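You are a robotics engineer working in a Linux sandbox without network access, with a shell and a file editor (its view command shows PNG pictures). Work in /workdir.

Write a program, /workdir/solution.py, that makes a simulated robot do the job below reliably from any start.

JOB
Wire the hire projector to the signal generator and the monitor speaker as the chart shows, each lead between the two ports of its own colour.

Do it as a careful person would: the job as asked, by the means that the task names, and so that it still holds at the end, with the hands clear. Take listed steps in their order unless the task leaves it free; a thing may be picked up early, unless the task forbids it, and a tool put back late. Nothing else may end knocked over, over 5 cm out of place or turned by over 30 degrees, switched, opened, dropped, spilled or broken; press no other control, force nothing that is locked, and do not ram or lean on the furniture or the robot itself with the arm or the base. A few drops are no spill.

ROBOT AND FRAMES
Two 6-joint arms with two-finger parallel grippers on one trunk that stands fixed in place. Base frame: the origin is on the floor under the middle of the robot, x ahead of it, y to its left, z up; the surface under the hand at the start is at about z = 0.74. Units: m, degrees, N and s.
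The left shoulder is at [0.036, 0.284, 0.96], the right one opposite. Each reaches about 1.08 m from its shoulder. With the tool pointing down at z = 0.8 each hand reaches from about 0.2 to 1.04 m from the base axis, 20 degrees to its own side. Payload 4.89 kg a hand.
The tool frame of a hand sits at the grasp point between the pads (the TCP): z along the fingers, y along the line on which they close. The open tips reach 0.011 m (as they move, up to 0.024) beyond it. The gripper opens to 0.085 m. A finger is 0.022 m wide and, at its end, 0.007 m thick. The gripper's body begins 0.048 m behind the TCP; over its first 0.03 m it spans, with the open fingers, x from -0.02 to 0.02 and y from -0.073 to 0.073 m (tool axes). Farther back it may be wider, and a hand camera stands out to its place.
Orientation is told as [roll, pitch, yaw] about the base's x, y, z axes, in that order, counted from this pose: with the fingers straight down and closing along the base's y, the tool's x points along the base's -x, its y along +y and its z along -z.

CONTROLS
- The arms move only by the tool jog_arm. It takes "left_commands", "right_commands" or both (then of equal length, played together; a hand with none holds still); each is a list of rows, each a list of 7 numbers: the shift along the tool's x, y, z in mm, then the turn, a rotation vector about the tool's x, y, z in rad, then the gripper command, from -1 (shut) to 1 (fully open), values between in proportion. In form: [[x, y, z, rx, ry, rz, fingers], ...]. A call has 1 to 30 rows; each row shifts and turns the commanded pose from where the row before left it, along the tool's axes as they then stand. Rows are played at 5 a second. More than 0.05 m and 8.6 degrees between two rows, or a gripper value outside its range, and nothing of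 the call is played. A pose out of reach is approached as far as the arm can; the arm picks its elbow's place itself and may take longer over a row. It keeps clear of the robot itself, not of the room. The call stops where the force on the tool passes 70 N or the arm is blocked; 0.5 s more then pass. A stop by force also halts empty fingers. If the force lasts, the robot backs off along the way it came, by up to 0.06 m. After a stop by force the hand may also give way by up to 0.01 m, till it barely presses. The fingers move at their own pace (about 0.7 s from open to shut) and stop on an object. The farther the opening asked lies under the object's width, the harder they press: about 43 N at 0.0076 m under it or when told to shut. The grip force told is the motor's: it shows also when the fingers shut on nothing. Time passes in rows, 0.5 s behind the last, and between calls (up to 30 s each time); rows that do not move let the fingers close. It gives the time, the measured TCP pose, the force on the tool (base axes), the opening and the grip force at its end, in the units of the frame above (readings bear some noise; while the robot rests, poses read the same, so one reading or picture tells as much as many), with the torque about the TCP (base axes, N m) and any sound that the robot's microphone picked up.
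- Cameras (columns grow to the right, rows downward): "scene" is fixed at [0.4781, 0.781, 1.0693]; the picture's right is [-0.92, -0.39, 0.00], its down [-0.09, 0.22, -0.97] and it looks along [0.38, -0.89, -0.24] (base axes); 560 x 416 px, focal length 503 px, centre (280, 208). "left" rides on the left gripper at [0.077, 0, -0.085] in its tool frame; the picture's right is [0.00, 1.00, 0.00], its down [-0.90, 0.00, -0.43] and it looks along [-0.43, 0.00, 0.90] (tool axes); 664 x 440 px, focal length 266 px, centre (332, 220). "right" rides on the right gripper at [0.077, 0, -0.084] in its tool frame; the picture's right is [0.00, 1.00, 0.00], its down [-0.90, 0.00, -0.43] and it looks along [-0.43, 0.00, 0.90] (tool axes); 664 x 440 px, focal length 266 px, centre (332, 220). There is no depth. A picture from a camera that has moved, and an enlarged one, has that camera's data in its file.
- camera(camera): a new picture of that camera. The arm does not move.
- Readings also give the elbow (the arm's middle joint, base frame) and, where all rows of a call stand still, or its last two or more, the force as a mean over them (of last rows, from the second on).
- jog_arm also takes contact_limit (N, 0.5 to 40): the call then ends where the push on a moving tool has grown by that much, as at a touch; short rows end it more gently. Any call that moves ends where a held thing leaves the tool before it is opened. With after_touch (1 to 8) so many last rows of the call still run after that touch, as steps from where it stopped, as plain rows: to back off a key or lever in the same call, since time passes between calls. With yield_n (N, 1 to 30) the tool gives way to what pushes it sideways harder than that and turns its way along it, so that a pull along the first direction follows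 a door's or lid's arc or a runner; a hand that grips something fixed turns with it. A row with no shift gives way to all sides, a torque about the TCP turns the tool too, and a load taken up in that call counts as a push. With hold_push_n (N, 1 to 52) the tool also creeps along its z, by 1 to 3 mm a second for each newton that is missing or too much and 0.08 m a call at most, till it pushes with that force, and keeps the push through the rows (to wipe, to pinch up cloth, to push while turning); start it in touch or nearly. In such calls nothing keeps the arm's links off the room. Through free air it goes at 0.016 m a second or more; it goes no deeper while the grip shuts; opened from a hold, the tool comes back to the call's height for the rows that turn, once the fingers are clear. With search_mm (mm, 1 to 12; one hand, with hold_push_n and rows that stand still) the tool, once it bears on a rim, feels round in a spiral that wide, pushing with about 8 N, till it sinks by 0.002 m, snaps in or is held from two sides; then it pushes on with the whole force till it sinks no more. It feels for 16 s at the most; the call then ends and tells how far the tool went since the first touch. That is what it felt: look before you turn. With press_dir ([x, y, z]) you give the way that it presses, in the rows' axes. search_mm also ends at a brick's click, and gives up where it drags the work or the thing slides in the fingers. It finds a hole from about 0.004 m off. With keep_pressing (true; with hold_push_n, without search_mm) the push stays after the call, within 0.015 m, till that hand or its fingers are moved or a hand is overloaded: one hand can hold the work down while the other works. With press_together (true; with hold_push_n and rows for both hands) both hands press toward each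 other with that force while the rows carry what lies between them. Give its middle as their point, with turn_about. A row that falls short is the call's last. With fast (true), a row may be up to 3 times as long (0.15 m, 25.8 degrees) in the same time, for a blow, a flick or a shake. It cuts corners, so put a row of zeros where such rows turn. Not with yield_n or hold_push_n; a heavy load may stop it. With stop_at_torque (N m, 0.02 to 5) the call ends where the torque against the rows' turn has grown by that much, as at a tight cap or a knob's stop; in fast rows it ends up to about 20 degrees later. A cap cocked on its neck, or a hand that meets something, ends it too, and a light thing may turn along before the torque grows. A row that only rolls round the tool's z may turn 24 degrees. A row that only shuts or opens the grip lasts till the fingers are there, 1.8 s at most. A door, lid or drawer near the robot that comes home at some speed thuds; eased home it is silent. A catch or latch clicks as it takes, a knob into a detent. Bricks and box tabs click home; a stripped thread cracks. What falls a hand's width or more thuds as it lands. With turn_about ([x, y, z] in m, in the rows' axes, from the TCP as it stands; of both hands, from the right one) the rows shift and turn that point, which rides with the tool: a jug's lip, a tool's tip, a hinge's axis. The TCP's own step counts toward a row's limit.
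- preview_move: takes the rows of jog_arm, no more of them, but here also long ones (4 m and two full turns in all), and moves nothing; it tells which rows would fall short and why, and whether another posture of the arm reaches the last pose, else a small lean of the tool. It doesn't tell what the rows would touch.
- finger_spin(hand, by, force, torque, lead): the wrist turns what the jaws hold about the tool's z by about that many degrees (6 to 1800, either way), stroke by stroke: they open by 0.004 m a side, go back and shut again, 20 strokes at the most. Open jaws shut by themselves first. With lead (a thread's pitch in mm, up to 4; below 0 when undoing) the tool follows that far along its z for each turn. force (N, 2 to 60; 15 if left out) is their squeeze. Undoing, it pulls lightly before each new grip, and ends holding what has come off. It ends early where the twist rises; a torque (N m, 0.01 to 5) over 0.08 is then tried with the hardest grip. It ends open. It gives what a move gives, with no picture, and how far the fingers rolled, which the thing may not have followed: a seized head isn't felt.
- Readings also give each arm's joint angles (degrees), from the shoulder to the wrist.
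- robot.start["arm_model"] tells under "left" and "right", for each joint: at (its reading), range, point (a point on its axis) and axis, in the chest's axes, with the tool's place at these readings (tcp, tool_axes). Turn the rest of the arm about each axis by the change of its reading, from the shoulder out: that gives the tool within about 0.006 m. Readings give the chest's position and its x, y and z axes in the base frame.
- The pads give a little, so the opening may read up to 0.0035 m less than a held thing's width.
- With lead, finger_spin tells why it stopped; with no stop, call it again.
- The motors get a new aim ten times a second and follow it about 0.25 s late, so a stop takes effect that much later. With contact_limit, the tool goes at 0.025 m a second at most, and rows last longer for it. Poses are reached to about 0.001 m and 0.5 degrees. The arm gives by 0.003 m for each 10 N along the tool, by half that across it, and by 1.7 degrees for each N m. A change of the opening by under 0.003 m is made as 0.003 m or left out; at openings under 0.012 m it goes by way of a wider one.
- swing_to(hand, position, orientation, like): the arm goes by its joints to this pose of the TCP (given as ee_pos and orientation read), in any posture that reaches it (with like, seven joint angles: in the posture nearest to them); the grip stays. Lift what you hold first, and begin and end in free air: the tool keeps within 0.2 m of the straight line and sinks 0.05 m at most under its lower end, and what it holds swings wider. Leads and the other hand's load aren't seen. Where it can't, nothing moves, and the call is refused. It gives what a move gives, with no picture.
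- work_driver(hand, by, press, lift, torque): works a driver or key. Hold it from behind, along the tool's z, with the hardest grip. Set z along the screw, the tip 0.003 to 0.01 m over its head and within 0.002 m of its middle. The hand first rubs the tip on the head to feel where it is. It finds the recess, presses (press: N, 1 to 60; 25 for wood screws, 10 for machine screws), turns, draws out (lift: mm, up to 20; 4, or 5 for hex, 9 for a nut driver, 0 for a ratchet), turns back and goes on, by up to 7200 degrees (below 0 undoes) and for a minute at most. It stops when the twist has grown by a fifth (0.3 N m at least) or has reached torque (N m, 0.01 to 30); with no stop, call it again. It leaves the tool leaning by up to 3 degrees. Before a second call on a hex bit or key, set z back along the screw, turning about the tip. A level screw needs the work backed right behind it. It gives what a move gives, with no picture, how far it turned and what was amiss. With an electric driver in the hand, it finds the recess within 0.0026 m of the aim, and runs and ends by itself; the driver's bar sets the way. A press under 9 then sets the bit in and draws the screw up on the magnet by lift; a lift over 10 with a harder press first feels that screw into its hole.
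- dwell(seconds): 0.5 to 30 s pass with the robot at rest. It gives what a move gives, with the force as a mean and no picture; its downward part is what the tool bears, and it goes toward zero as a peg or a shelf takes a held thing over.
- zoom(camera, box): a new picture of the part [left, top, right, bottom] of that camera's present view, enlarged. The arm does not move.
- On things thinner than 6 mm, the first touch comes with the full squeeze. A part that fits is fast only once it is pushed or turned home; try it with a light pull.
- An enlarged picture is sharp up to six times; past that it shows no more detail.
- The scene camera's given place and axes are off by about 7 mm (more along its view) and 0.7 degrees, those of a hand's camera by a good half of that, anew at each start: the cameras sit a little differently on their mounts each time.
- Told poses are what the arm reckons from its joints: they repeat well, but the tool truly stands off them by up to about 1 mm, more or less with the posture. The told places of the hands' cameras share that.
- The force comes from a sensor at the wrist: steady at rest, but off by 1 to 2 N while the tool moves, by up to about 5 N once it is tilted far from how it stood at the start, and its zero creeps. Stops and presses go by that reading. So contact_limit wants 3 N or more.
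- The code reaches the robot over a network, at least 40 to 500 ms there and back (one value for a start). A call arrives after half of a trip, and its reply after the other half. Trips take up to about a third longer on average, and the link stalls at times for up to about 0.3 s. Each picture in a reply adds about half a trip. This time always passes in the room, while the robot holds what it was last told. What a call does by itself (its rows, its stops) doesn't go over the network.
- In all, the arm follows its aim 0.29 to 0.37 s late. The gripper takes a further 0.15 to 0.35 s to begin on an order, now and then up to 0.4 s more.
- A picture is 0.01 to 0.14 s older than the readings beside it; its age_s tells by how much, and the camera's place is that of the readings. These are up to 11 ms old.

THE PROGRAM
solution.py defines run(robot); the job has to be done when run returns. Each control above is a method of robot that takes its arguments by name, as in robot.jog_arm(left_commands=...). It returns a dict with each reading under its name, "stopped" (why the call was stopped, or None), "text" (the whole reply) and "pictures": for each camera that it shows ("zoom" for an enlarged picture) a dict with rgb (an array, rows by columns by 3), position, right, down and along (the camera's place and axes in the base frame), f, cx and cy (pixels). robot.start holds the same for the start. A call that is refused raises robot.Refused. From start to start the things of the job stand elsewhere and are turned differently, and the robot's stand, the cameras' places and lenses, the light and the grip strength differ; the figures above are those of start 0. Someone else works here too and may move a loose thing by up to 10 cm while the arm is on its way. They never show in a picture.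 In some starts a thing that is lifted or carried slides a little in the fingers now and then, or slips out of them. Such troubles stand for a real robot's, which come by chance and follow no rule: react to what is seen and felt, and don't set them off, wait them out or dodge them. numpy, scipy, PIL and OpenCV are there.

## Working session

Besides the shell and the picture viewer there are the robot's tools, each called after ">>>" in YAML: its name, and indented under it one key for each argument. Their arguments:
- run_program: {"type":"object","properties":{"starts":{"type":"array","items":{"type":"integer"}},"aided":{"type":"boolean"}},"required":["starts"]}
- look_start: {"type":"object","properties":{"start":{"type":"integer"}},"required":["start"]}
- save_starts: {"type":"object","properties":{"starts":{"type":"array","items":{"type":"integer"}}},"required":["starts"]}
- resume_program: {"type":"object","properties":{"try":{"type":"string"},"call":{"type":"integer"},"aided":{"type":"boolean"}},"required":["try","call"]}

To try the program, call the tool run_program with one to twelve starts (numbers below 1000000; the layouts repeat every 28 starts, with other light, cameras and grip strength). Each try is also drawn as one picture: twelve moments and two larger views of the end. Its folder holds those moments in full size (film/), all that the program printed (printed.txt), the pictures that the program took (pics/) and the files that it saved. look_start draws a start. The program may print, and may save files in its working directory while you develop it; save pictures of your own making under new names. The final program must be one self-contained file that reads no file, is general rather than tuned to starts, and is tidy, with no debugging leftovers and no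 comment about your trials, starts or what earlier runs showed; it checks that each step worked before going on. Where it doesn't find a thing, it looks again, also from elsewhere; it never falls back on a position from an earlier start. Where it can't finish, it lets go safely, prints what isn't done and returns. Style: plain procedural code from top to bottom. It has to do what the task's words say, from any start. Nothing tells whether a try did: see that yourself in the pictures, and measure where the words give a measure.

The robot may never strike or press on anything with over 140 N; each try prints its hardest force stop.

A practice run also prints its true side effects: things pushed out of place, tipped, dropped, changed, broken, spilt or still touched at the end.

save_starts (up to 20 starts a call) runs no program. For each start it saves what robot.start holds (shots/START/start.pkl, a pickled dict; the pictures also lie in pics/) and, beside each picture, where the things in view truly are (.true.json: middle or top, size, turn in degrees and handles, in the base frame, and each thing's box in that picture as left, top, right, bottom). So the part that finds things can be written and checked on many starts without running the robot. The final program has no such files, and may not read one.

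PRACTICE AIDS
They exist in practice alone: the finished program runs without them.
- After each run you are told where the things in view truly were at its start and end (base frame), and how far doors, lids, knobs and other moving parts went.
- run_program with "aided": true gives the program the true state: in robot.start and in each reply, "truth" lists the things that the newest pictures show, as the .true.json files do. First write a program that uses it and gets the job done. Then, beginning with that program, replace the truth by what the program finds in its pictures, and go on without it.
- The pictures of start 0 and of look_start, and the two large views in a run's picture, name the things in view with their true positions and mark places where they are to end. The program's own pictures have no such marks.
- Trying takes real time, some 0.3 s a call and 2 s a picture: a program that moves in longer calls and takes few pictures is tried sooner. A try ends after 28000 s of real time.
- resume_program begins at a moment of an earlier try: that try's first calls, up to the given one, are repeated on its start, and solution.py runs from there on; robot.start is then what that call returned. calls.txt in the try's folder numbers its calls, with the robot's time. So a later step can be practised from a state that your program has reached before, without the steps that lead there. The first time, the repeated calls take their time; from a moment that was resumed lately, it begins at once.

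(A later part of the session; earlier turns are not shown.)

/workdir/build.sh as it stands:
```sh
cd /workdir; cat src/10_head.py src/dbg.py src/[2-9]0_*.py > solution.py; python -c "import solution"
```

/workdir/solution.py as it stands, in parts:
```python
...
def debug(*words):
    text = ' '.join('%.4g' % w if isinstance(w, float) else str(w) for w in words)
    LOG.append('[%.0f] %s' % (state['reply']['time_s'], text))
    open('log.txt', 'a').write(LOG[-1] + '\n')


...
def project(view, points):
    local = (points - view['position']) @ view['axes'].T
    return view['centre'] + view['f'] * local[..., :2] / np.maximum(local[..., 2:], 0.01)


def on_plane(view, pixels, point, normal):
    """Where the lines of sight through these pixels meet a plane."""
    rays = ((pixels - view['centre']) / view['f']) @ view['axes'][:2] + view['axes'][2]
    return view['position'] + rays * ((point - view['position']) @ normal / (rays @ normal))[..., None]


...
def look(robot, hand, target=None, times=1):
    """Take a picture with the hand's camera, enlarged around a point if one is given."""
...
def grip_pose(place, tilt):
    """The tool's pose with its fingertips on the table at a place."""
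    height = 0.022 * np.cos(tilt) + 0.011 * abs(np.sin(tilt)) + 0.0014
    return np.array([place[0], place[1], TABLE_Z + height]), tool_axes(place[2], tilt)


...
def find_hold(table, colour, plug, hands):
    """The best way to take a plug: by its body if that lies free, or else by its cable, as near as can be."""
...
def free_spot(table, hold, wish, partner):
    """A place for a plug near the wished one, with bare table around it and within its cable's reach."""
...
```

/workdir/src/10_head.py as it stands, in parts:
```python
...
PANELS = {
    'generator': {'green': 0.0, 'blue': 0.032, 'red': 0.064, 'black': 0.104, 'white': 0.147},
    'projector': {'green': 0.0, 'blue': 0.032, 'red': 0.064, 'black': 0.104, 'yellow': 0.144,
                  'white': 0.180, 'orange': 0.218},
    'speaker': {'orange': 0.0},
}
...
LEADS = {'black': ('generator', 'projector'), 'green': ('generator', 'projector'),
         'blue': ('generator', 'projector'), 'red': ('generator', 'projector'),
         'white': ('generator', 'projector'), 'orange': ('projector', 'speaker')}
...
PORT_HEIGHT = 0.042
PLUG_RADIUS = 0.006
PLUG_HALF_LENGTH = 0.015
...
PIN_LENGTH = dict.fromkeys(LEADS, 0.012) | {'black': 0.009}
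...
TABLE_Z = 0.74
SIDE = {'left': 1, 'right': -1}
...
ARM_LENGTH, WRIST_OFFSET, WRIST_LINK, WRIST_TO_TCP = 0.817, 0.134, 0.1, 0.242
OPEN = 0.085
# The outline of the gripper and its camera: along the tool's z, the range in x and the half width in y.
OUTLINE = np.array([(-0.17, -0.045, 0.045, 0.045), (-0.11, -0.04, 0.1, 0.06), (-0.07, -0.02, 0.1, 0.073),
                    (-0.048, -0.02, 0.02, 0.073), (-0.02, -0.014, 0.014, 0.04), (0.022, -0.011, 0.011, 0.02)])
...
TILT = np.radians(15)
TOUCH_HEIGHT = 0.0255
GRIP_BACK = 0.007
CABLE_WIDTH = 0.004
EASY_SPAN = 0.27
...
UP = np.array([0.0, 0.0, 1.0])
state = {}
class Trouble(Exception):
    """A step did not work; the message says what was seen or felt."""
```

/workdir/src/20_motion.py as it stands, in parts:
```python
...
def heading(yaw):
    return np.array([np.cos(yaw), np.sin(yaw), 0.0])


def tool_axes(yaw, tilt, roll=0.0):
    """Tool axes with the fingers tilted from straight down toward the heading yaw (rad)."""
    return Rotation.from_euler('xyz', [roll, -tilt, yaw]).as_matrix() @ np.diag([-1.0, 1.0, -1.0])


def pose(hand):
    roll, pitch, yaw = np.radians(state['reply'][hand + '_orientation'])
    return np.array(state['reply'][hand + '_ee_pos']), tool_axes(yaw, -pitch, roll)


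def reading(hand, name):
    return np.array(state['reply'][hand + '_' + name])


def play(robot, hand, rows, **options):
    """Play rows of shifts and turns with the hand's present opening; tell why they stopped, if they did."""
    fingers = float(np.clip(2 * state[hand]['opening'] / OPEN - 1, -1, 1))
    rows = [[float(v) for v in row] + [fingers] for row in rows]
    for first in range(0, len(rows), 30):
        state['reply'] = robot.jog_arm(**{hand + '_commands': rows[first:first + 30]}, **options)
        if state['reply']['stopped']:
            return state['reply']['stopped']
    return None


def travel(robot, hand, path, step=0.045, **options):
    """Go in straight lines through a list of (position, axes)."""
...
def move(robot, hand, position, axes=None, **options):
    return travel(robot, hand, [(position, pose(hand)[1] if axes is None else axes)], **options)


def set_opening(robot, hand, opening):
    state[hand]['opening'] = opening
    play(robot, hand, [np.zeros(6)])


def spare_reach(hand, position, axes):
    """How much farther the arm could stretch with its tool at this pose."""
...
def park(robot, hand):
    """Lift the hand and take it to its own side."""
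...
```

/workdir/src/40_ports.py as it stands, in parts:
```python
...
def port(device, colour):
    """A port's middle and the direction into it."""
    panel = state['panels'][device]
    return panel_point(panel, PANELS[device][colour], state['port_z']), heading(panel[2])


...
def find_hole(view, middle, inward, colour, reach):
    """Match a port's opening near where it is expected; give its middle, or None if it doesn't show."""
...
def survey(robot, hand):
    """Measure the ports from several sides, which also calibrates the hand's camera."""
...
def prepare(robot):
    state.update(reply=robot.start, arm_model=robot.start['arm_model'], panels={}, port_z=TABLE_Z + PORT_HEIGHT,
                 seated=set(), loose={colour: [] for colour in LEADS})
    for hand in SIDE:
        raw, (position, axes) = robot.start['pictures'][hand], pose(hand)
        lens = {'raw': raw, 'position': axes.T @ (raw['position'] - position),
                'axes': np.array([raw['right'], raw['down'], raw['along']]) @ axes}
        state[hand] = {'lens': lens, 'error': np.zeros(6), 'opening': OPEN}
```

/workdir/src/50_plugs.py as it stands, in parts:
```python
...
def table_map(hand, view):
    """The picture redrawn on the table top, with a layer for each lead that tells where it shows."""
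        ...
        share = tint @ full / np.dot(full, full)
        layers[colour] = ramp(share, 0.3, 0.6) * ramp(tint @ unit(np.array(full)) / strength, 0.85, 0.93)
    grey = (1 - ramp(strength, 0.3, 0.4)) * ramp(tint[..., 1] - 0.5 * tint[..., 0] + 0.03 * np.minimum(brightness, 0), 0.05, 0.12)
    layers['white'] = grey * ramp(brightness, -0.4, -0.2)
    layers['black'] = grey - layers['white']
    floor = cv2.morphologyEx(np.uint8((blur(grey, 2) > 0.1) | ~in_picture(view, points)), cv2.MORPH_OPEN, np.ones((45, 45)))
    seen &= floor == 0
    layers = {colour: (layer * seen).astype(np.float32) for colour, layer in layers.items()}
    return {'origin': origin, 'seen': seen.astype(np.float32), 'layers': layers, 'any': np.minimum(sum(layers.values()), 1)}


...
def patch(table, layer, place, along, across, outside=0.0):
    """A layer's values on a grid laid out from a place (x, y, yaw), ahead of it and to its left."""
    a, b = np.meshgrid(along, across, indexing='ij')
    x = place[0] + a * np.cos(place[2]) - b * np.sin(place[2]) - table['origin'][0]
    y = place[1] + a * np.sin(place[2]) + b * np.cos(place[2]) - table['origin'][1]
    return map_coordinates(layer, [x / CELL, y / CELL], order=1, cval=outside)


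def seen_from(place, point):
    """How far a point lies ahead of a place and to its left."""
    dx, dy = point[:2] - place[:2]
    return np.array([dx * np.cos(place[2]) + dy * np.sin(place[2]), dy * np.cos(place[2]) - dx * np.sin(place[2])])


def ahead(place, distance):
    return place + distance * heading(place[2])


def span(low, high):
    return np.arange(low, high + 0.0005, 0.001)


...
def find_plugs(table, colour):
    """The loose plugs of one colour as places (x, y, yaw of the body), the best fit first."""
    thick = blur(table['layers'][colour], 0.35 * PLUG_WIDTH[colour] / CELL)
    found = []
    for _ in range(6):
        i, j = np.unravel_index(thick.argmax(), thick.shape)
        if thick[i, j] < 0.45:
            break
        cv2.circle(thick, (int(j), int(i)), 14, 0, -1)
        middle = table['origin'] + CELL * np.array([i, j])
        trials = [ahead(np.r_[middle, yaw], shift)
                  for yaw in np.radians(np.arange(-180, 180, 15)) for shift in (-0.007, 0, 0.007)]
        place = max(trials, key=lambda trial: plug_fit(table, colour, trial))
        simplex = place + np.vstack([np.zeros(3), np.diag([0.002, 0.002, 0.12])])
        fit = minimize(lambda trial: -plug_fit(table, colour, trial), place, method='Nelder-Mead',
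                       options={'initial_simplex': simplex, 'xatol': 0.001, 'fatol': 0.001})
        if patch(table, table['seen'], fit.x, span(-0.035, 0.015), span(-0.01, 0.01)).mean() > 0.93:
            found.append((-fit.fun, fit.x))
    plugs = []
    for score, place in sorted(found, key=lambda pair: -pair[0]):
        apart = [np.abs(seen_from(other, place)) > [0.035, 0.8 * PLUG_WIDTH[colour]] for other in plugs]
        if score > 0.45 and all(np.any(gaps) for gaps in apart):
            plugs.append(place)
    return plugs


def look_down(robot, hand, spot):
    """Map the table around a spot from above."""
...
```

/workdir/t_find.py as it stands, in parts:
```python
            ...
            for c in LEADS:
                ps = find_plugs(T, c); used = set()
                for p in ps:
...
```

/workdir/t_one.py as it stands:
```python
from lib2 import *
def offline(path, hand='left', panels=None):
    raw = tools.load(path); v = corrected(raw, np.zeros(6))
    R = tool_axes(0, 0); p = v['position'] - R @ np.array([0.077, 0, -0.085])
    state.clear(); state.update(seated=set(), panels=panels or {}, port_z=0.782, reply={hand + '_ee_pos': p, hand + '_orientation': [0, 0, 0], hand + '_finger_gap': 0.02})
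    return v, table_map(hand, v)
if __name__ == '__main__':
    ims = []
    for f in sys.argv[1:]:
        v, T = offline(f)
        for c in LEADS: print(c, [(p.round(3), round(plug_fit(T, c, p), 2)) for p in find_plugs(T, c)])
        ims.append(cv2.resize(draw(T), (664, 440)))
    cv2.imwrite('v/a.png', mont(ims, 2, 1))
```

View /workdir/v/b.png

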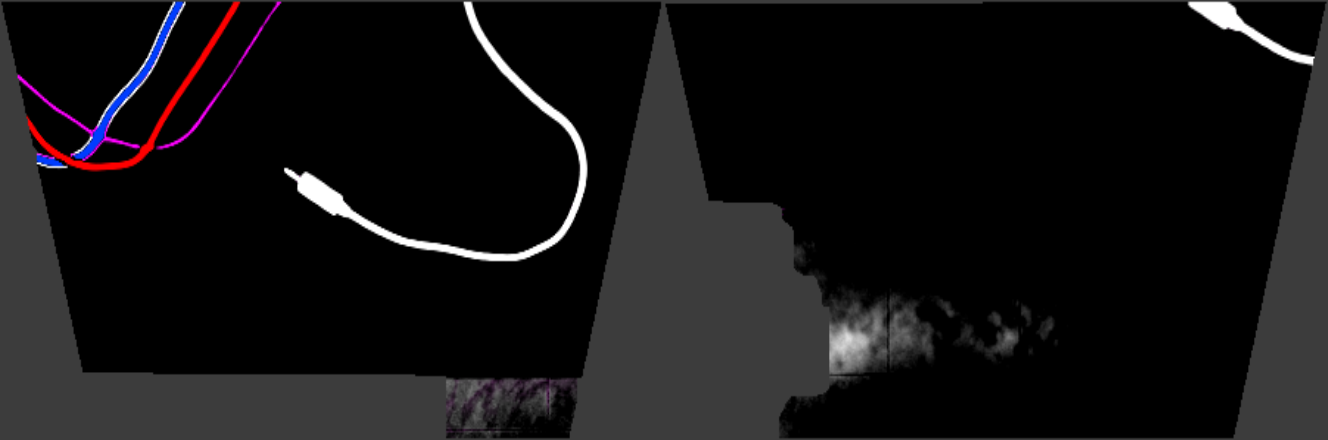

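```bash
cd /workdir; cp -r src src_v1; python - <<'E'
p='src/10_head.py'; s=open(p).read()
s=s.replace("TOUCH_HEIGHT = 0.0255\n","")
s=s.replace("OPEN = 0.085\n","OPEN = 0.085\nGIVE = 0.0003  # m for each N on the tool\n")
open(p,'w').write(s)

p='src/20_motion.py'; s=open(p).read()
s=s.replace("""        if state['reply']['stopped']:
""","""        state['sounds'] += ' '.join(line for line in state['reply']['text'].split('\\n') if line.startswith('heard'))
        if state['reply']['stopped']:
""")
s=s.replace("""def set_opening(""",'''def nudge(robot, hand, shift):
    """Shift the hand's aim a little from where it lies now, whatever load the arm bears."""
    return play(robot, hand, [np.r_[shift @ pose(hand)[1] * 1000, 0, 0, 0]])


def set_opening(''')
open(p,'w').write(s)

p='src/40_ports.py'; s=open(p).read()
s=s.replace("seated=set(), loose={colour: [] for colour in LEADS})","seated=set(), loose={}, tries=dict.fromkeys(LEADS, 0), sounds='')")
open(p,'w').write(s)

p='src/50_plugs.py'; s=open(p).read()
s=s.replace("span(-0.035, 0.015), span(-0.01, 0.01)).mean() > 0.93","span(-0.035, 0.027), span(-0.01, 0.01)).mean() > 0.93")
s=s.replace('"""The loose plugs of one colour as places (x, y, yaw of the body), the best fit first."""','"""The loose plugs of one colour, the best first, each as its fit and its place (x, y, yaw of the body)."""')
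s=s.replace("for other in plugs]\n        if score > 0.45 and all(np.any(gaps) for gaps in apart):\n            plugs.append(place)","for _, other in plugs]\n        if score > 0.45 and all(np.any(gaps) for gaps in apart):\n            plugs.append((score, place))")
open(p,'w').write(s)
s=open('t_find.py').read().replace("ps = find_plugs(T, c);","ps = [p for _, p in find_plugs(T, c)];"); open('t_find.py','w').write(s)
s=open('t_one.py').read().replace("for p in find_plugs","for _, p in find_plugs"); open('t_one.py','w').write(s)
E
cat > src/70_handle.py <<'E'


# ---------------------------------------------------------------- handling a lead

def check_held(hold):
    gap = reading(hold['hand'], 'finger_gap')
    if not hold['width'] - 0.0032 < gap < hold['width'] + 0.002:
        raise Trouble('the fingers stand %.1f mm apart on the %s lead' % (1000 * gap, hold['colour']))


def take(robot, hold):
    """Grip a lead at the chosen place, with the fingertips just above the table."""
    hand, colour = hold['hand'], hold['colour']
    position, axes = grip_pose(hold['place'], hold['tilt'])
    state[hand]['opening'] = hold['width'] + 0.011
    travel(robot, hand, [(position - 0.1 * axes[:, 2] + 0.08 * UP, axes), (position + 0.07 * UP, axes)])
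    if hold['width'] > CABLE_WIDTH:
        table = table_map(hand, look(robot, hand, np.r_[hold['plug'][:2], TABLE_Z], 2))
        offsets = [seen_from(hold['plug'], plug) for _, plug in find_plugs(table, colour)]
        offset = min(offsets, key=np.linalg.norm, default=np.ones(2))
        debug('   hover', offset * 1000)
        if np.linalg.norm(offset) > 0.008:
            raise Trouble('the %s plug is no longer where it was seen' % colour)
        position += offset[1] * heading(hold['plug'][2] + np.pi / 2)
    move(robot, hand, position + 0.014 * UP, axes)
    move(robot, hand, position - 0.004 * UP, axes, step=0.002, contact_limit=3)
    debug('   touch', (pose(hand)[0] - position) * 1000)
    if pose(hand)[0][2] > position[2] + 0.0028:
        raise Trouble('the fingers came down on something beside the %s lead' % colour)
    move(robot, hand, pose(hand)[0] + 0.0008 * UP)
    set_opening(robot, hand, 0)
    hold['height'] = pose(hand)[0][2]
    debug('   shut', float(reading(hand, 'finger_gap')) * 1000, float(reading(hand, 'gripper_force')), float(hold['height'] * 1000))
    check_held(hold)


def carry(robot, hold, path, **options):
    stopped = travel(robot, hold['hand'], path, step=0.025, **options)
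    if stopped:
        raise Trouble('carrying the %s lead ended early: %s' % (hold['colour'], stopped))
    check_held(hold)


def let_go(robot, hand):
    """Open the fingers a little and draw them away along their length."""
    set_opening(robot, hand, min(float(reading(hand, 'finger_gap')) + 0.008, OPEN))
    position, axes = pose(hand)
    move(robot, hand, position - 0.06 * axes[:, 2])


def lay_down(robot, hold, spot):
    """Draw a held lead out from under others, carry it to a spot and lay it there with its plug ahead."""
    hand = hold['hand']
    position, axes = pose(hand)
    sign = -1 if hold['backward'] else 1
    if hold['width'] == CABLE_WIDTH:
        position = position - sign * 0.05 * heading(hold['place'][2]) + 0.003 * UP
        carry(robot, hold, [(position, axes)], contact_limit=5)
    yaw = -np.sign(hold['place'][2]) * np.radians(100) if hold['backward'] else 0.0
    goal, goal_axes = grip_pose(ahead(np.r_[spot[:2], yaw], -sign * hold['behind']), hold['tilt'])
    goal[2] = hold['height'] + 0.001
    lead_in = sign * heading(yaw) * (0.03 if hold['width'] == CABLE_WIDTH else 0)
    carry(robot, hold, [(position + 0.04 * UP, axes), (goal + lead_in + 0.04 * UP, goal_axes),
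                        (goal + 0.008 * UP, goal_axes)])
    move(robot, hand, goal, step=0.002, contact_limit=3)
    let_go(robot, hand)


def give_up(robot, hand):
    """Lay down whatever the hand still holds, clear of the panels, and lift the hand."""
    position, axes = pose(hand)
    if state[hand]['opening'] == 0 and reading(hand, 'finger_gap') > 0.001 and position[2] > TABLE_Z + 0.035:
        position[0] = min(position[0], state['panels']['projector'][0] - 0.12)
        move(robot, hand, position, step=0.02)
        move(robot, hand, np.r_[position[:2], TABLE_Z + 0.027], step=0.004, contact_limit=3)
    if position[2] < TABLE_Z + 0.12:
        let_go(robot, hand)


# ---------------------------------------------------------------- plugging in

def seat_pose(device, colour, grip_height=TABLE_Z + 0.0265):
    """The tool's pose with the held plug home in its port."""
    middle, inward = port(device, colour)
    position = middle - inward * (PLUG_HALF_LENGTH + GRIP_BACK)
    position[2] = grip_height + PORT_HEIGHT - PLUG_RADIUS + 0.0015
    return position, tool_axes(state['panels'][device][2], TILT)


def bring_to_port(robot, hold, device):
    """Carry a held plug before its port, sight the port between the fingers and line up with it."""
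    hand, colour = hold['hand'], hold['colour']
    home, axes = seat_pose(device, colour, hold['height'])
    middle, inward = port(device, colour)
    position, now_axes = pose(hand)
    lane = home[2] + 0.028
    before = home - 0.04 * inward
    back = np.r_[min(position[0], before[0]), position[1], lane]
    carry(robot, hold, [(position + 0.02 * UP, now_axes), (back, now_axes), (np.r_[before[:2], lane], axes), (before, axes)])
    view = look(robot, hand, middle, 3)
    hole = find_hole(view, middle, inward, colour, 0.01)
    if hole is None:
        raise Trouble('the %s port of the %s does not show where it was' % (colour, device))
    shift = on_plane(view, project(view, hole), middle, UP) - middle
    debug('   hole', shift * 1000)
    state['panels'][device][:2] += shift[:2]
    start = home + shift - (PIN_LENGTH[colour] + 0.006) * inward
    for _ in range(2):
        move(robot, hand, start, axes)
    return home + shift


def is_caught(robot, hand, inward):
    """Whether the held plug's pin sits in a hole, so that it can't go sideways."""
    position = pose(hand)[0]
    caught = move(robot, hand, position + 0.005 * np.cross(UP, inward), step=0.001, contact_limit=4)
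    debug('   probe', bool(caught), (pose(hand)[0] - position) * 1000)
    move(robot, hand, position)
    return bool(caught)


def feel_for_hole(robot, hold, inward, idle, width):
    """Feel round on the panel with the pin; then take the load off and stand the tool as it was."""
    hand = hold['hand']
    position, axes = pose(hand)
    tip = (inward * (GRIP_BACK + PLUG_HALF_LENGTH + PIN_LENGTH[hold['colour']]) - 0.02 * UP) @ axes
    play(robot, hand, [np.zeros(6)] * 2, hold_push_n=8, search_mm=width, press_dir=list(map(float, inward @ axes)))
    debug('   search', (pose(hand)[0] + pose(hand)[1] @ tip - position - axes @ tip) * 1000, reading(hand, 'force') - idle, reading(hand, 'orientation'), state['sounds'], state['reply']['stopped'])
    nudge(robot, hand, GIVE * (reading(hand, 'force') - idle))
    position, now_axes = pose(hand)
    move(robot, hand, position + (now_axes - axes) @ tip, axes)


def push_home(robot, hand, inward, idle, limit):
    """Push in short steps, giving way to the sides, until the plug has snapped home or the push is at its limit."""
    trace = []
    origin = pose(hand)[0]
    for _ in range(16):
        load = reading(hand, 'force') - idle
        push, snapped = -load @ inward, 'snap' in state['sounds']
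        trace.append('%.1f:%.0f,%.0f,%.0f%s' % ((pose(hand)[0] - origin) @ inward * 1000, push, load[1], load[2], '*' * snapped))
        if push > limit:
            break
        if nudge(robot, hand, 0.002 * inward + 0.6 * GIVE * (load + push * inward)) or snapped:
            break
    debug('   push', ' '.join(trace), reading(hand, 'force') - idle)
    nudge(robot, hand, GIVE * (reading(hand, 'force') - idle))
    return 'snap' in state['sounds']


def push_from_behind(robot, hold, inward, idle):
    """Push a plug that sits in its port by its shoulders, which takes more force than the grip can give."""
    hand = hold['hand']
    set_opening(robot, hand, hold['width'] + 0.008)
    position = pose(hand)[0] - 0.002 * UP
    move(robot, hand, position - 0.04 * inward)
    set_opening(robot, hand, 0.006 + 0.18 * hold['width'])
    move(robot, hand, position - 0.015 * inward, step=0.002, contact_limit=5)
    debug('   behind', (pose(hand)[0] - position) * 1000, float(reading(hand, 'finger_gap')) * 1000)
    snapped = push_home(robot, hand, inward, idle, 46)
    nudge(robot, hand, -0.004 * inward)
    return snapped


def plug_in(robot, hold, device):
    """Bring a held plug to its port, get its pin into the hole and push it until it snaps home."""
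    hand, colour = hold['hand'], hold['colour']
    home = bring_to_port(robot, hold, device)
    inward, idle = port(device, colour)[1], reading(hand, 'force')
    state['sounds'] = state['sounds'].replace('snap', '')
    move(robot, hand, home + 0.005 * inward, step=0.002, contact_limit=4)
    debug('   met', (pose(hand)[0] - home) * 1000, reading(hand, 'force') - idle)
    widths = [5, 9]
    while 'snap' not in state['sounds'] and not is_caught(robot, hand, inward):
        if not widths:
            raise Trouble('the %s plug does not find the hole in the %s' % (colour, device))
        feel_for_hole(robot, hold, inward, idle, widths.pop(0))
        check_held(hold)
    snapped = push_home(robot, hand, inward, idle, PUSH_LIMIT)
    depth = (pose(hand)[0] - home) @ inward
    debug('   home', colour, device, hand, snapped, (pose(hand)[0] - home) * 1000, reading(hand, 'orientation'))
    state['panels'][device][:2] += 0.7 * np.clip(depth, 0, 0.013) * inward[:2]
    snapped = snapped or push_from_behind(robot, hold, inward, idle)
    state['seated'].add((device, colour))
    let_go(robot, hand)
    if not snapped:
        raise Trouble('the %s plug was not heard to snap into the %s' % (colour, device))
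E
cat > src/80_main.py <<'E'


# ---------------------------------------------------------------- the job

def open_ends(colour):
    return [device for device in LEADS[colour] if (device, colour) not in state['seated']]


def nearer_hand(spot):
    return 'left' if spot[1] > 0 else 'right'


def update_plugs(table, colour):
    """Bring the list of a lead's loose plugs up to date with a map."""
    found = find_plugs(table, colour)
    unseen = [(score, plug) for score, plug in state['loose'][colour]
              if patch(table, table['seen'], plug, span(-0.04, 0.03), span(-0.015, 0.015)).min() < 0.5
              and all(np.linalg.norm(seen_from(other, plug)) > 0.03 for _, other in found)]
    state['loose'][colour] = sorted(found + unseen, key=lambda pair: -pair[0])


def scan(robot):
    """Look over the table, and then farther around, until all loose plugs have been seen."""
    corner = port('generator', 'green')[0][:2]
    state['loose'] = {colour: [] for colour in LEADS}
    usual = [(-0.08, -0.72), (-0.08, -0.48), (-0.08, -0.24), (-0.08, 0.0)]
    wider = [(-0.17, 0.12), (-0.17, -0.12), (-0.17, -0.36), (-0.17, -0.6), (-0.17, -0.84), (-0.05, -0.9), (0.06, -0.78),
             (-0.05, -0.6), (-0.05, -0.36), (-0.05, -0.12), (-0.05, 0.18), (0.06, 0.16)]
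    for number, offset in enumerate(usual + wider):
        least = 0.6 if number < len(usual) else 0.5
        if all(sum(score > least for score, _ in state['loose'][colour]) >= len(open_ends(colour)) for colour in LEADS):
            break
        spot = corner + offset
        table = look_down(robot, nearer_hand(spot), spot)
        for colour in filter(open_ends, LEADS):
            update_plugs(table, colour)
    debug('scan', number, {c: [np.r_[s, p].round(3).tolist() for s, p in v] for c, v in state['loose'].items()})


def inspect(robot):
    """Look down on each panel and keep as seated only the plugs that stand out of their ports."""
    for device, ports in PANELS.items():
        colours = [colour for colour in ports if (device, colour) in state['seated']]
        if not colours:
            continue
        spot = np.mean([port(device, colour)[0] for colour in ports], axis=0) - [0.04, 0, 0]
        state['seated'] -= {(device, colour) for colour in colours}
        table = look_down(robot, nearer_hand(spot), spot)
        for colour in colours:
            middle, inward = port(device, colour)
            body = on_plane(table['view'], project(table['view'], middle - 0.02 * inward), UP * (TABLE_Z + PLUG_RADIUS), UP)
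            place = np.r_[body[:2], state['panels'][device][2]]
            shows = patch(table, table['layers'][colour], place, span(-0.005, 0.005), span(-0.004, 0.004)).mean()
            debug('inspect', device, colour, float(shows), (patch(table, table['layers'][colour], place, span(-0.03, 0.03)[::2], span(-0.006, 0.006)).mean(1) * 9.9).astype(int))
            if shows > 0.4:
                state['seated'].add((device, colour))
    state['sounds'] = ''


def plan(colour):
    """The next move for a lead: the plug, its device or else a spot on the way, the hands for it, the other end."""
    ends = open_ends(colour)
    plugs = [plug for _, plug in state['loose'][colour][:len(ends)]]
    if len(plugs) < len(ends):
        return None
    if len(ends) == 2:
        forward = heading(0) + heading(plugs[0][2]) + heading(plugs[1][2])
        plugs.sort(key=lambda plug: -plug[:2] @ np.cross(UP, forward)[:2])
        partners = [ahead(plug, -0.025) for plug in plugs[::-1]]
    else:
        middle, inward = port(next(device for device in LEADS[colour] if device not in ends), colour)
        partners = [middle - 0.04 * inward]
    steps = []
    for plug, device, partner in zip(plugs, ends, partners):
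        middle, inward = port(device, colour)
        side = 1 if device == LEADS[colour][0] else -1
        hands = [hand for hand in sorted(SIDE, key=lambda h: -SIDE[h] * (plug[1] + middle[1]))
                 if spare_reach(hand, *seat_pose(device, colour)) > 0.015
                 and spare_reach(hand, *grip_pose(plug, TILT)) > 0.012]
        stretch = np.linalg.norm((middle - 0.04 * inward - partner)[:2])
        direct = hands and (len(ends) == 1 or (side * (middle[1] - partner[1]) > 0.03 and stretch < EASY_SPAN))
        wish = np.array([middle[0] - 0.19, partner[1] + side * np.clip(side * (middle[1] - partner[1]), 0.06, 0.21)])
        outward = side * (middle[1] - plug[1])
        steps.append({'plug': plug, 'device': device if direct else None, 'wish': wish, 'partner': partner,
                      'hands': hands if direct else sorted(SIDE, key=lambda h: -SIDE[h] * (plug[1] + wish[1])),
                      'rank': (not direct, outward if direct else -outward)})
    return min(steps, key=lambda step: step['rank'])


def advance(robot, colour):
    """Make one move with a lead; tell whether there was one to make."""
    step = plan(colour)
    for _ in range(3):
        if step is None:
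            return False
        looked = step['plug'][:2]
        table = look_down(robot, step['hands'][0], looked)
        update_plugs(table, colour)
        step = plan(colour)
        if step and np.linalg.norm(looked - step['plug'][:2]) < 0.04:
            break
    hold = step and find_hold(table, colour, step['plug'], step['hands'])
    debug('step', colour, step and (step['plug'], step['device']), hold and (hold['hand'], hold['width'], hold['behind'], hold['backward']))
    if hold is None:
        return False
    hand = hold['hand']
    state['tries'][colour] += 1
    park(robot, 'left' if hand == 'right' else 'right')
    state['loose'][colour] = [pair for pair in state['loose'][colour] if pair[1] is not step['plug']]
    if step['device'] and hold['width'] > CABLE_WIDTH and not hold['backward']:
        take(robot, hold)
        plug_in(robot, hold, step['device'])
    else:
        wish = step['wish'] if not step['device'] else np.array([step['wish'][0], step['plug'][1]])
        spot = free_spot(look_down(robot, hand, wish + [0.03, 0]), hold, wish, step['partner'])
        take(robot, hold)
        lay_down(robot, hold, spot)
        state['loose'][colour].insert(0, (0.6, spot))
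    if 'pop' in state['sounds']:
        raise Trouble('a plug was heard to pop out')
    return True


def waiting():
    return [colour for colour in LEADS if open_ends(colour) and state['tries'][colour] < 12]


def wire_up(robot):
    """Work through the leads; look over everything again whenever that ends, well or not."""
    idle_rounds = 0
    while waiting() and idle_rounds < 2:
        tries = sum(state['tries'].values())
        scan(robot)
        try:
            while any(advance(robot, colour) for colour in waiting()):
                pass
        except Trouble as trouble:
            debug('TROUBLE', trouble)
            print('Looking again, because', trouble)
            for hand in SIDE:
                give_up(robot, hand)
        inspect(robot)
        idle_rounds = 0 if sum(state['tries'].values()) > tries else idle_rounds + 1


def run(robot):
    prepare(robot)
    try:
        for hand, other in (('left', 'right'), ('right', 'left')):
            park(robot, other)
            survey(robot, hand)
        wire_up(robot)
    except (Trouble, robot.Refused) as trouble:
        print('Stopping, because', trouble)
        for hand in SIDE:
            give_up(robot, hand)
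    for hand in SIDE:
        park(robot, hand)
    missing = ['%s lead to the %s' % (colour, device) for colour in LEADS for device in open_ends(colour)]
    print('Not done: ' + ', '.join(missing) if missing else 'All six leads are plugged in at both ends.')
E
sed -i "s/^CABLE_WIDTH = 0.004/PUSH_LIMIT = 25\nCABLE_WIDTH = 0.004/" src/10_head.py
sed -i "s/return {'origin': origin, 'seen': seen.astype(np.float32), 'layers': layers, 'any': np.minimum(sum(layers.values()), 1)}/return {'view': view, 'origin': origin, 'seen': seen.astype(np.float32), 'layers': layers,\n            'any': np.minimum(sum(layers.values()), 1)}/" src/50_plugs.py
sh build.sh; python t_find.py 2 | tail -3; python -m pyflakes solution.py 2>&1 | head
```

```text
bad 0 []
miss []
low [(32, 'green', np.float32(0.55)), (34, 'white', np.float32(0.63)), (35, 'black', np.float32(0.63)), (33, 'orange', np.float32(0.65)), (42, 'orange', np.float32(0.66)), (42, 'red', np.float32(0.67)), (46, 'white', np.float32(0.67)), (42, 'orange', np.float32(0.68)), (33, 'orange', np.float32(0.68)), (37, 'white', np.float32(0.68)), (33, 'orange', np.float32(0.69)), (33, 'black', np.float32(0.69)), (54, 'black', np.float32(0.69)), (53, 'orange', np.float32(0.69)), (33, 'blue', np.float32(0.7))]
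python3.13: No module named pyflakes
```

>>> run_program:
  starts: [43,44,28,55]

```text
start 43: the program ran to its end; ended at 887 s after 512 calls; force stops 0; side effects: none; picture: runs/014_start43/film.png
truly, at the start (base frame, m): green lead middle [0.708, 0.097, 0.743]; green plug middle [0.828, 0.083, 0.746], turned -111.0 degrees; green plug middle [0.806, 0.027, 0.746], turned -111.0 degrees; blue lead middle [0.686, 0.315, 0.743]; blue plug middle [0.803, 0.341, 0.746], turned -92.0 degrees; blue plug middle [0.801, 0.281, 0.746], turned -92.0 degrees; red lead middle [0.686, -0.056, 0.743]; red plug middle [0.804, -0.077, 0.746], turned -115.0 degrees; red plug middle [0.779, -0.132, 0.746], turned -115.0 degrees; black lead middle [0.691, 0.194, 0.743]; black plug middle [0.809, 0.192, 0.746], turned -106.0 degrees; black plug middle [0.792, 0.135, 0.746], turned -106.0 degrees; white lead middle [0.628, -0.226, 0.743]; white plug middle [0.739, -0.181, 0.746], turned -82.0 degrees; white plug middle [0.747, -0.24, 0.746], turned -82.0 degrees; orange lead middle [0.637, -0.426, 0.743]
truly, at the end (base frame, m): green lead middle [0.78, 0.159, 0.764]; green plug middle [0.869, 0.295, 0.782], turned -89.0 degrees; green plug middle [0.869, 0.054, 0.782], turned -90.0 degrees; blue lead middle [0.771, 0.144, 0.765]; blue plug middle [0.869, 0.263, 0.782], turned -90.0 degrees; blue plug middle [0.869, 0.022, 0.782], turned -91.0 degrees; red lead middle [0.77, 0.111, 0.766]; red plug middle [0.869, 0.231, 0.782], turned -90.0 degrees; red plug middle [0.869, -0.01, 0.782], turned -91.0 degrees; black lead middle [0.776, 0.089, 0.763]; black plug middle [0.866, 0.192, 0.781], turned -91.0 degrees; black plug middle [0.866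, -0.05, 0.782], turned -92.0 degrees; white lead middle [0.778, 0.012, 0.769]; white plug middle [0.868, 0.148, 0.782], turned -90.0 degrees; white plug middle [0.868, -0.126, 0.782], turned -91.0 degrees; orange lead middle [0.708, -0.331, 0.743]
Looking again, because the orange plug was not heard to snap into the speaker
Not done: orange lead to the projector, orange lead to the speaker

start 44: the program ran to its end; ended at 3675 s after 2148 calls; force stops 3, the hardest at 96 N; side effects: none; picture: runs/014_start44/film.png
truly, at the start (base frame, m): green lead middle [0.711, 0.112, 0.743]; green plug middle [0.829, 0.135, 0.746], turned -93.0 degrees; green plug middle [0.826, 0.075, 0.746], turned -93.0 degrees; blue lead middle [0.62, 0.322, 0.742]; blue plug middle [0.722, 0.385, 0.746], turned -73.0 degrees; blue plug middle [0.74, 0.328, 0.746], turned -73.0 degrees; red lead middle [0.662, 0.021, 0.743]; red plug middle [0.782, 0.028, 0.746], turned -101.0 degrees; red plug middle [0.77, -0.031, 0.746], turned -101.0 degrees; black lead middle [0.7, 0.256, 0.743]; black plug middle [0.812, 0.291, 0.746], turned -87.0 degrees; black plug middle [0.815, 0.231, 0.746], turned -87.0 degrees; white lead middle [0.711, -0.164, 0.743]; white plug middle [0.83, -0.148, 0.746], turned -97.0 degrees; white plug middle [0.822, -0.208, 0.746], turned -97.0 degrees; orange lead middle [0.683, -0.338, 0.743]
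truly, at the end (base frame, m): green lead middle [0.747, 0.255, 0.762]; green plug middle [0.832, 0.365, 0.782], turned -80.0 degrees; green plug middle [0.865, 0.156, 0.782], turned -98.0 degrees; blue lead middle [0.695, 0.298, 0.752]; blue plug middle [0.837, 0.333, 0.782], turned -80.0 degrees; blue plug middle [0.748, 0.178, 0.746], turned -128.0 degrees; red lead middle [0.72, 0.197, 0.759]; red plug middle [0.777, 0.275, 0.748], turned -118.0 degrees; red plug middle [0.856, 0.093, 0.782], turned -98.0 degrees; black lead middle [0.748, 0.174, 0.761]; black plug middle [0.848, 0.262, 0.781], turned -80.0 degrees; black plug middle [0.847, 0.055, 0.781], turned -103.0 degrees; white lead middle [0.621, 0.01, 0.742]; white plug middle [0.669, 0.133, 0.746], turned -44.0 degrees; white plug middle [0.767, -0.019, 0.746], turned -84.0 degrees; orange lead middle [0.723, -0.175, 0.752]
of the generator does not show where it was
Looking again, because carrying the red lead ended early: stopped in row 3 (left hand): the force on the tool changed by as much as was asked; the commanded pose now lies on the row's line, as far along as the tool got
Looking again, because the red port of the generator does not show where it was
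Looking again, because carrying the red lead ended early: stopped in row 3 (left hand): the force on the tool changed by as much as was asked; the commanded pose now lies on the row's line, as far along as the tool got
Looking again, because the red port of the generator does not show where it was
Looking again, because the blue plug is no longer where it was seen
Looking again, because the blue plug is no longer where it was seen
Looking again, because the white port of the generator does not show where it was
Looking again, because a plug was heard to pop out
Looking again, because the white port of the projector does not show where it was
Looking again, because the white port of the projector does not show where it was
Looking again, because the white port of the projector does not show where it was
Looking again, because the white port of the projector does not show where it was
Looking again, because the white port of the projector does not show where it was
Looking again, because the white port of the projector does not show where it was
Looking again, because the orange port of the projector does not show where it was
Looking again, because the orange port of the projector does not show where it was
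Looking again, because the orange port of the projector does not show where it was
Looking again, because the orange port of the projector does not show where it was
Looking again, because the orange port of the projector does not show where it was
Looking again, because the orange port of the projector does not show where it was
Looking again, because the orange port of the projector does not show where it was
Looking again, because the orange port of the projector does not show where it was
Looking again, because the orange port of the projector does not show where it was
Looking again, because the orange port of the projector does not show where it was
Not done: black lead to the generator, black lead to the projector, green lead to the generator, blue lead to the generator, blue lead to the projector, red lead to the generator, white lead to the generator, white lead to the projector, orange lead to the projector

start 28: the program ran to its end; ended at 743 s after 478 calls; force stops 1, the hardest at 70 N; side effects: none; picture: runs/014_start28/film.png
truly, at the start (base frame, m): green lead middle [0.698, 0.072, 0.743]; green plug middle [0.817, 0.09, 0.746], turned -96.0 degrees; green plug middle [0.811, 0.031, 0.746], turned -96.0 degrees; blue lead middle [0.624, 0.27, 0.743]; blue plug middle [0.742, 0.289, 0.746], turned -95.0 degrees; blue plug middle [0.737, 0.229, 0.746], turned -95.0 degrees; red lead middle [0.694, -0.135, 0.743]; red plug middle [0.814, -0.113, 0.746], turned -93.0 degrees; red plug middle [0.807, -0.171, 0.746], turned -92.0 degrees; black lead middle [0.688, 0.2, 0.743]; black plug middle [0.81, 0.199, 0.746], turned -117.0 degrees; black plug middle [0.783, 0.146, 0.746], turned -117.0 degrees; white lead middle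 [0.702, -0.226, 0.743]; white plug middle [0.819, -0.223, 0.746], turned -101.0 degrees; white plug middle [0.813, -0.272, 0.746], turned -105.0 degrees; orange lead middle [0.696, -0.452, 0.743]
truly, at the end (base frame, m): green lead middle [0.78, 0.157, 0.764]; green plug middle [0.868, 0.294, 0.782], turned -89.0 degrees; green plug middle [0.869, 0.054, 0.782], turned -90.0 degrees; blue lead middle [0.771, 0.143, 0.766]; blue plug middle [0.868, 0.262, 0.782], turned -89.0 degrees; blue plug middle [0.869, 0.022, 0.782], turned -90.0 degrees; red lead middle [0.77, 0.11, 0.766]; red plug middle [0.868, 0.23, 0.782], turned -90.0 degrees; red plug middle [0.869, -0.01, 0.782], turned -91.0 degrees; black lead middle [0.775, 0.086, 0.763]; black plug middle [0.866, 0.191, 0.782], turned -91.0 degrees; black plug middle [0.866, -0.05, 0.782], turned -92.0 degrees; white lead middle [0.779, 0.012, 0.768]; white plug middle [0.868, 0.148, 0.782], turned -90.0 degrees; white plug middle [0.869, -0.126, 0.782], turned -91.0 degrees; orange lead middle [0.758, -0.239, 0.763]
All six leads are plugged in at both ends.

start 55: the program ran to its end; ended at 1534 s after 829 calls; force stops 0; side effects: none; picture: runs/014_start55/film.png
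truly, at the start (base frame, m): green lead middle [0.68, 0.111, 0.743]; green plug middle [0.798, 0.135, 0.746], turned -93.0 degrees; green plug middle [0.795, 0.075, 0.746], turned -93.0 degrees; blue lead middle [0.701, 0.302, 0.743]; blue plug middle [0.779, 0.393, 0.746], turned -55.0 degrees; blue plug middle [0.814, 0.344, 0.746], turned -55.0 degrees; red lead middle [0.691, -0.059, 0.743]; red plug middle [0.788, 0.012, 0.746], turned -68.0 degrees; red plug middle [0.81, -0.044, 0.746], turned -68.0 degrees; black lead middle [0.665, 0.207, 0.743]; black plug middle [0.779, 0.239, 0.746], turned -88.0 degrees; black plug middle [0.779, 0.179, 0.746], turned -90.0 degrees; white lead middle [0.67, -0.197, 0.743]; white plug middle [0.778, -0.144, 0.746], turned -78.0 degrees; white plug middle [0.79, -0.202, 0.746], turned -78.0 degrees; orange lead middle [0.643, -0.312, 0.743]
truly, at the end (base frame, m): green lead middle [0.77, 0.265, 0.763]; green plug middle [0.861, 0.392, 0.782], turned -87.0 degrees; green plug middle [0.869, 0.154, 0.782], turned -90.0 degrees; blue lead middle [0.769, 0.246, 0.764]; blue plug middle [0.862, 0.36, 0.782], turned -87.0 degrees; blue plug middle [0.869, 0.122, 0.782], turned -91.0 degrees; red lead middle [0.769, 0.206, 0.764]; red plug middle [0.864, 0.328, 0.782], turned -87.0 degrees; red plug middle [0.869, 0.09, 0.782], turned -91.0 degrees; black lead middle [0.728, 0.236, 0.751]; black plug middle [0.863, 0.288, 0.781], turned -87.0 degrees; black plug middle [0.788, 0.119, 0.746], turned -123.0 degrees; white lead middle [0.776, 0.109, 0.766]; white plug middle [0.868, 0.245, 0.781], turned -88.0 degrees; white plug middle [0.865, -0.026, 0.782], turned -91.0 degrees; orange lead middle [0.757, -0.136,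 0.763]
Looking again, because the black plug was not heard to snap into the projector
Looking again, because the fingers stand 6.5 mm apart on the black lead
Looking again, because the fingers stand 6.5 mm apart on the black lead
Looking again, because the fingers stand 6.8 mm apart on the black lead
Looking again, because the fingers stand 6.5 mm apart on the black lead
Looking again, because the fingers stand 6.8 mm apart on the black lead
Looking again, because the fingers stand 6.5 mm apart on the black lead
Looking again, because the fingers stand 6.5 mm apart on the black lead
Looking again, because the fingers stand 6.5 mm apart on the black lead
Looking again, because the fingers stand 6.5 mm apart on the black lead
Looking again, because the fingers stand 6.5 mm apart on the black lead
Looking again, because the fingers came down on something beside the green lead
Looking again, because the white plug was not heard to snap into the projector
Not done: black lead to the projector
```

```bash
cd /workdir; cat > lg.sh <<'E'
grep -v -e survey -e ' scan ' -e 'free?' -e hover -e touch -e ' shut' -e 'spot' $1/log.txt | sed 's/np.float64//g;s/np.float32//g;s/array//g;s/stopped in row [0-9]* ([a-z]* hand)://g;s/  */ /g' | python -c "
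import sys,re
for l in sys.stdin:
    print(re.sub(r'-?\d+\.\d{2,}', lambda m: ('%.3f' if abs(float(m.group()))<1 and 'step' in l else '%.1f') % float(m.group()), l.rstrip())[:${2:-150}])"
E
sh lg.sh runs/014_start44 230 | head -70
```

```text
[67] step black (([0.811 , 0.292, 0.032]), 'generator') ('left', 0.021, 0.007, False)
[79] hole [3.0 0.4 0. ]
[83] met [-10.2 -0.1 -1.4 ] [ 0.2 -0.5 0. ]
[85] probe True [-0.9 4.2 1.7]
[92] push 0.0:3,2,1 0.9:8,1,1 1.3:11,1,1 2.5:13,1,2 3.7:17,0,2 6.6:13,-1,0* [-17.7 1.5 0.1]
[93] home black generator left True [-2.5 0.2 -1.3 ] [ 0.1 -14.7 0.7]
[97] step black (([0.814, 0.232, 0.035]), 'projector') ('left', 0.021, 0.007, False)
[109] hole [ 2.3 -0.7 0. ]
[113] met [-10.0 0.1 -0.7 ] [ 0.5 -0.5 0.2]
[115] probe False [-0.3 4.7 1.4]
[122] search [ 1.9 -0.0 0.1 ] [-0.1 -0.4 1.1] [ 0. -14.5 -0.8] heard: it sank and bears again, or is held from two sides; the commanded pose is now the measured one
[125] probe True [ 0. 0. -0.3]
[133] push 0.0:2,-2,-1 0.1:7,-1,1 1.7:12,1,1 1.8:14,0,0 3.3:18,1,1 3.5:25,3,1 7.2:19,0,0* [-23.8 0.8 1.2]
[134] home black projector left True [-1.4 0.9 -1. ] [ -0.3 -15. 0.1]
[138] step green (([ 0.826, 0.136 , -0.047]), None) ('left', 0.012, 0.007, False)
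[159] TROUBLE a plug was heard to pop out
[164] inspect generator black 0 [0 0 0 0 0 0 0 0 0 0 0 0 0 0 0 0 0 0 0 0 0 0 0 0 0 0 0 0 0 0 0]
[166] inspect projector black 0.7 [0 0 0 0 0 0 0 5 6 6 6 6 7 7 7 7 8 0 0 0 0 0 0 0 0 0 0 0 0 0 0]
[191] step black (([0.713, 0.301, 1.2]), 'generator') ('left', 0.004, 0.085, False)
[217] step black (([0.668, 0.278, 1.1]), 'generator') ('left', 0.021, 0.007, False)
[231] hole [-0.4 -0.1 0. ]
[235] met [-10.3 -0.4 -1. ] [-0.6 0.3 0. ]
[237] probe True [-0.5 4.7 1.8]
[245] push 0.0:2,2,2 0.4:4,2,1 1.4:9,2,2 2.2:14,1,2 3.6:15,1,2 4.5:18,0,3 5.4:21,-1,2 9.6:15,-0,-0* [-20.4 0.4 1.4]
[246] home black generator left True [-0.5 -0.1 -0.9 ] [ -0.2 -14.6 0.4]
[251] step green (([ 0.822, 0.077, -0.184]), 'projector') ('left', 0.004, 0.055, False)
[273] step green (([0.692, 0.085, 0.000]), 'projector') ('left', 0.012, 0.007, False)
[285] hole [0.3 4.3 0. ]
[289] met [-14.8 0.2 -1.5 ] [ 0.3 -0.4 0. ]
[291] probe True [-0.5 2.3 0.7]
[299] push 0.0:0,1,-0 0.8:1,2,1 2.9:5,3,1 4.8:3,0,1 5.9:6,1,2 6.9:9,1,0 7.8:14,2,1 10.8:11,1,-0* [-12.4 0.5 -0.1]
[300] home green projector left True [-2.1 1.0 -1.4 ] [ -0.3 -15. -0.4]
[305] step green (([0.701, 0.243, 0.986]), 'generator') ('left', 0.012, 0.007, False)
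[318] hole [ 1.3 -0.6 0. ]
[322] met [-14.3 0.0 -0.8 ] [0.8 0.1 0.4]
[323] probe True [-0.7 1.7 0.2]
[332] push 0.0:1,2,-0 2.2:2,2,-3 3.7:3,1,-0 5.7:3,0,-1 6.6:6,0,-0 8.0:8,0,1 9.9:9,0,1 12.0:8,0,-1* [-14.1 0.1 1.4]
[333] home green generator left True [-1.6 0.7 -1.3 ] [ -0.2 -15. 0.2]
[337] step blue (([0.719, 0.385, 0.310]), 'generator') ('left', 0.012, 0.007, False)
[349] hole [-0.2 -0.0 0. ]
[353] met [-11.2 0.1 0.1 ] [-0.4 -0.3 0.2]
[354] probe True [-0.2 0.4 0. ]
[363] push 0.0:0,-1,0 0.9:4,1,2 3.3:4,0,2 3.7:8,1,1 4.5:11,0,1 6.0:14,0,1 6.4:17,0,1 10.1:14,0,0* [-15.6 0.1 -0.4]
[364] home blue generator left True [-0.6 0.9 -0.8 ] [ -0.3 -14.8 0.5]
[371] step blue (([ 0.798, 0.302, -0.154]), 'projector') ('left', 0.004, 0.035, False)
[386] TROUBLE carrying the blue lead ended early: the force on the tool changed by as much as was asked; the commanded pose now lies on the row's line, as far along as the tool got
[391] inspect generator green 0.0 [0 0 0 0 0 0 0 0 0 0 0 0 0 0 0 0 0 2 0 0 0 0 0 0 0 0 0 0 0 0 0]
[391] inspect generator blue 0 [0 0 0 0 0 0 0 0 0 0 0 0 0 0 0 0 0 0 0 0 0 0 0 0 0 0 0 0 0 0 0]
[391] inspect generator black 0.0 [0 0 0 0 0 0 0 0 0 0 1 1 1 1 1 1 0 0 0 0 0 0 0 0 0 0 0 0 0 0 0]
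[394] inspect projector green 0.9 [3 3 3 3 4 5 5 6 7 8 8 8 8 8 8 8 8 5 0 0 0 0 0 0 0 0 0 0 0 0 0]
[394] inspect projector black 0.8 [1 1 2 2 3 3 4 9 9 9 9 9 9 9 9 9 9 0 0 0 0 0 0 0 0 0 0 0 0 0 0]
[459] step blue (([ 0.836, 0.343, -2.9]), 'generator') None
[462] step red (([ 0.777, 0.029, -0.129 ]), None) ('left', 0.012, 0.007, False)
[483] step blue (([ 0.835, 0.344, -2.9]), 'generator') None
[486] step red (([ 0.768 , -0.029, -0.261]), 'projector') ('left', 0.012, 0.007, False)
[498] hole [-1.5 0.0 0. ]
[502] met [-14.8 0.6 -0.4 ] [-0.2 0.4 -1.1]
[503] probe True [-0.6 2.9 0.7]
[513] push 0.0:1,1,-1 1.6:2,2,-2 3.2:5,3,-1 4.4:4,1,-2 6.6:6,1,-1 7.8:11,0,-0 8.5:13,1,0 10.8:11,0,1 12.7:12,-0,1* [-18.2 0.5 1.6]
[514] home red projector left True [-1.4 1.0 -1.3 ] [ -0.5 -14.6 -0.5]
[518] step blue (([ 0.835, 0.344, -2.9]), 'generator') None
[521] step red (([0.667, 0.190, 1.2]), 'generator') ('left', 0.012, 0.007, False)
[535] TROUBLE the red port of the generator does not show where it was
[544] inspect projector green 0.9 [3 3 3 3 3 4 5 5 6 8 8 8 8 8 8 8 8 7 0 0 0 0 0 0 0 0 0 0 0 0 0]
[544] inspect projector red 0.9 [3 3 3 3 4 5 5 6 7 8 8 8 8 9 9 9 9 7 0 0 0 0 0 0 0 0 0 0 0 0 0]
[544] inspect projector black 0.9 [1 1 2 2 3 3 3 4 9 9 9 9 9 9 9 9 9 8 0 0 0 0 0 0 0 0 0 0 0 0 0]
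[612] step blue (([ 0.835, 0.343, -2.9]), 'generator') None
[615] step red (([0.769 , 0.329, 0.831]), 'generator') ('left', 0.004, 0.035, False)
[639] step blue (([ 0.835, 0.343, -2.9]), 'generator') ('left', 0.012, 0.007, True)
[645] TROUBLE the blue plug is no longer where it was seenTraceback (most recent call last):
  File "<string>", line 4, in <module>
    print(re.sub(r'-?\d+\.\d{2,}', lambda m: ('%.3f' if abs(float(m.group()))<1 and 'step' in l else '%.1f') % float(m.group()), l.rstrip())[:230])
    ~~~~~^^^^^^^^^^^^^^^^^^^^^^^^^^^^^^^^^^^^^^^^^^^^^^^^^^^^^^^^^^^^^^^^^^^^^^^^^^^^^^^^^^^^^^^^^^^^^^^^^^^^^^^^^^^^^^^^^^^^^^^^^^^^^^^^^^^^^^^^^^
BrokenPipeError: [Errno 32] Broken pipe
```

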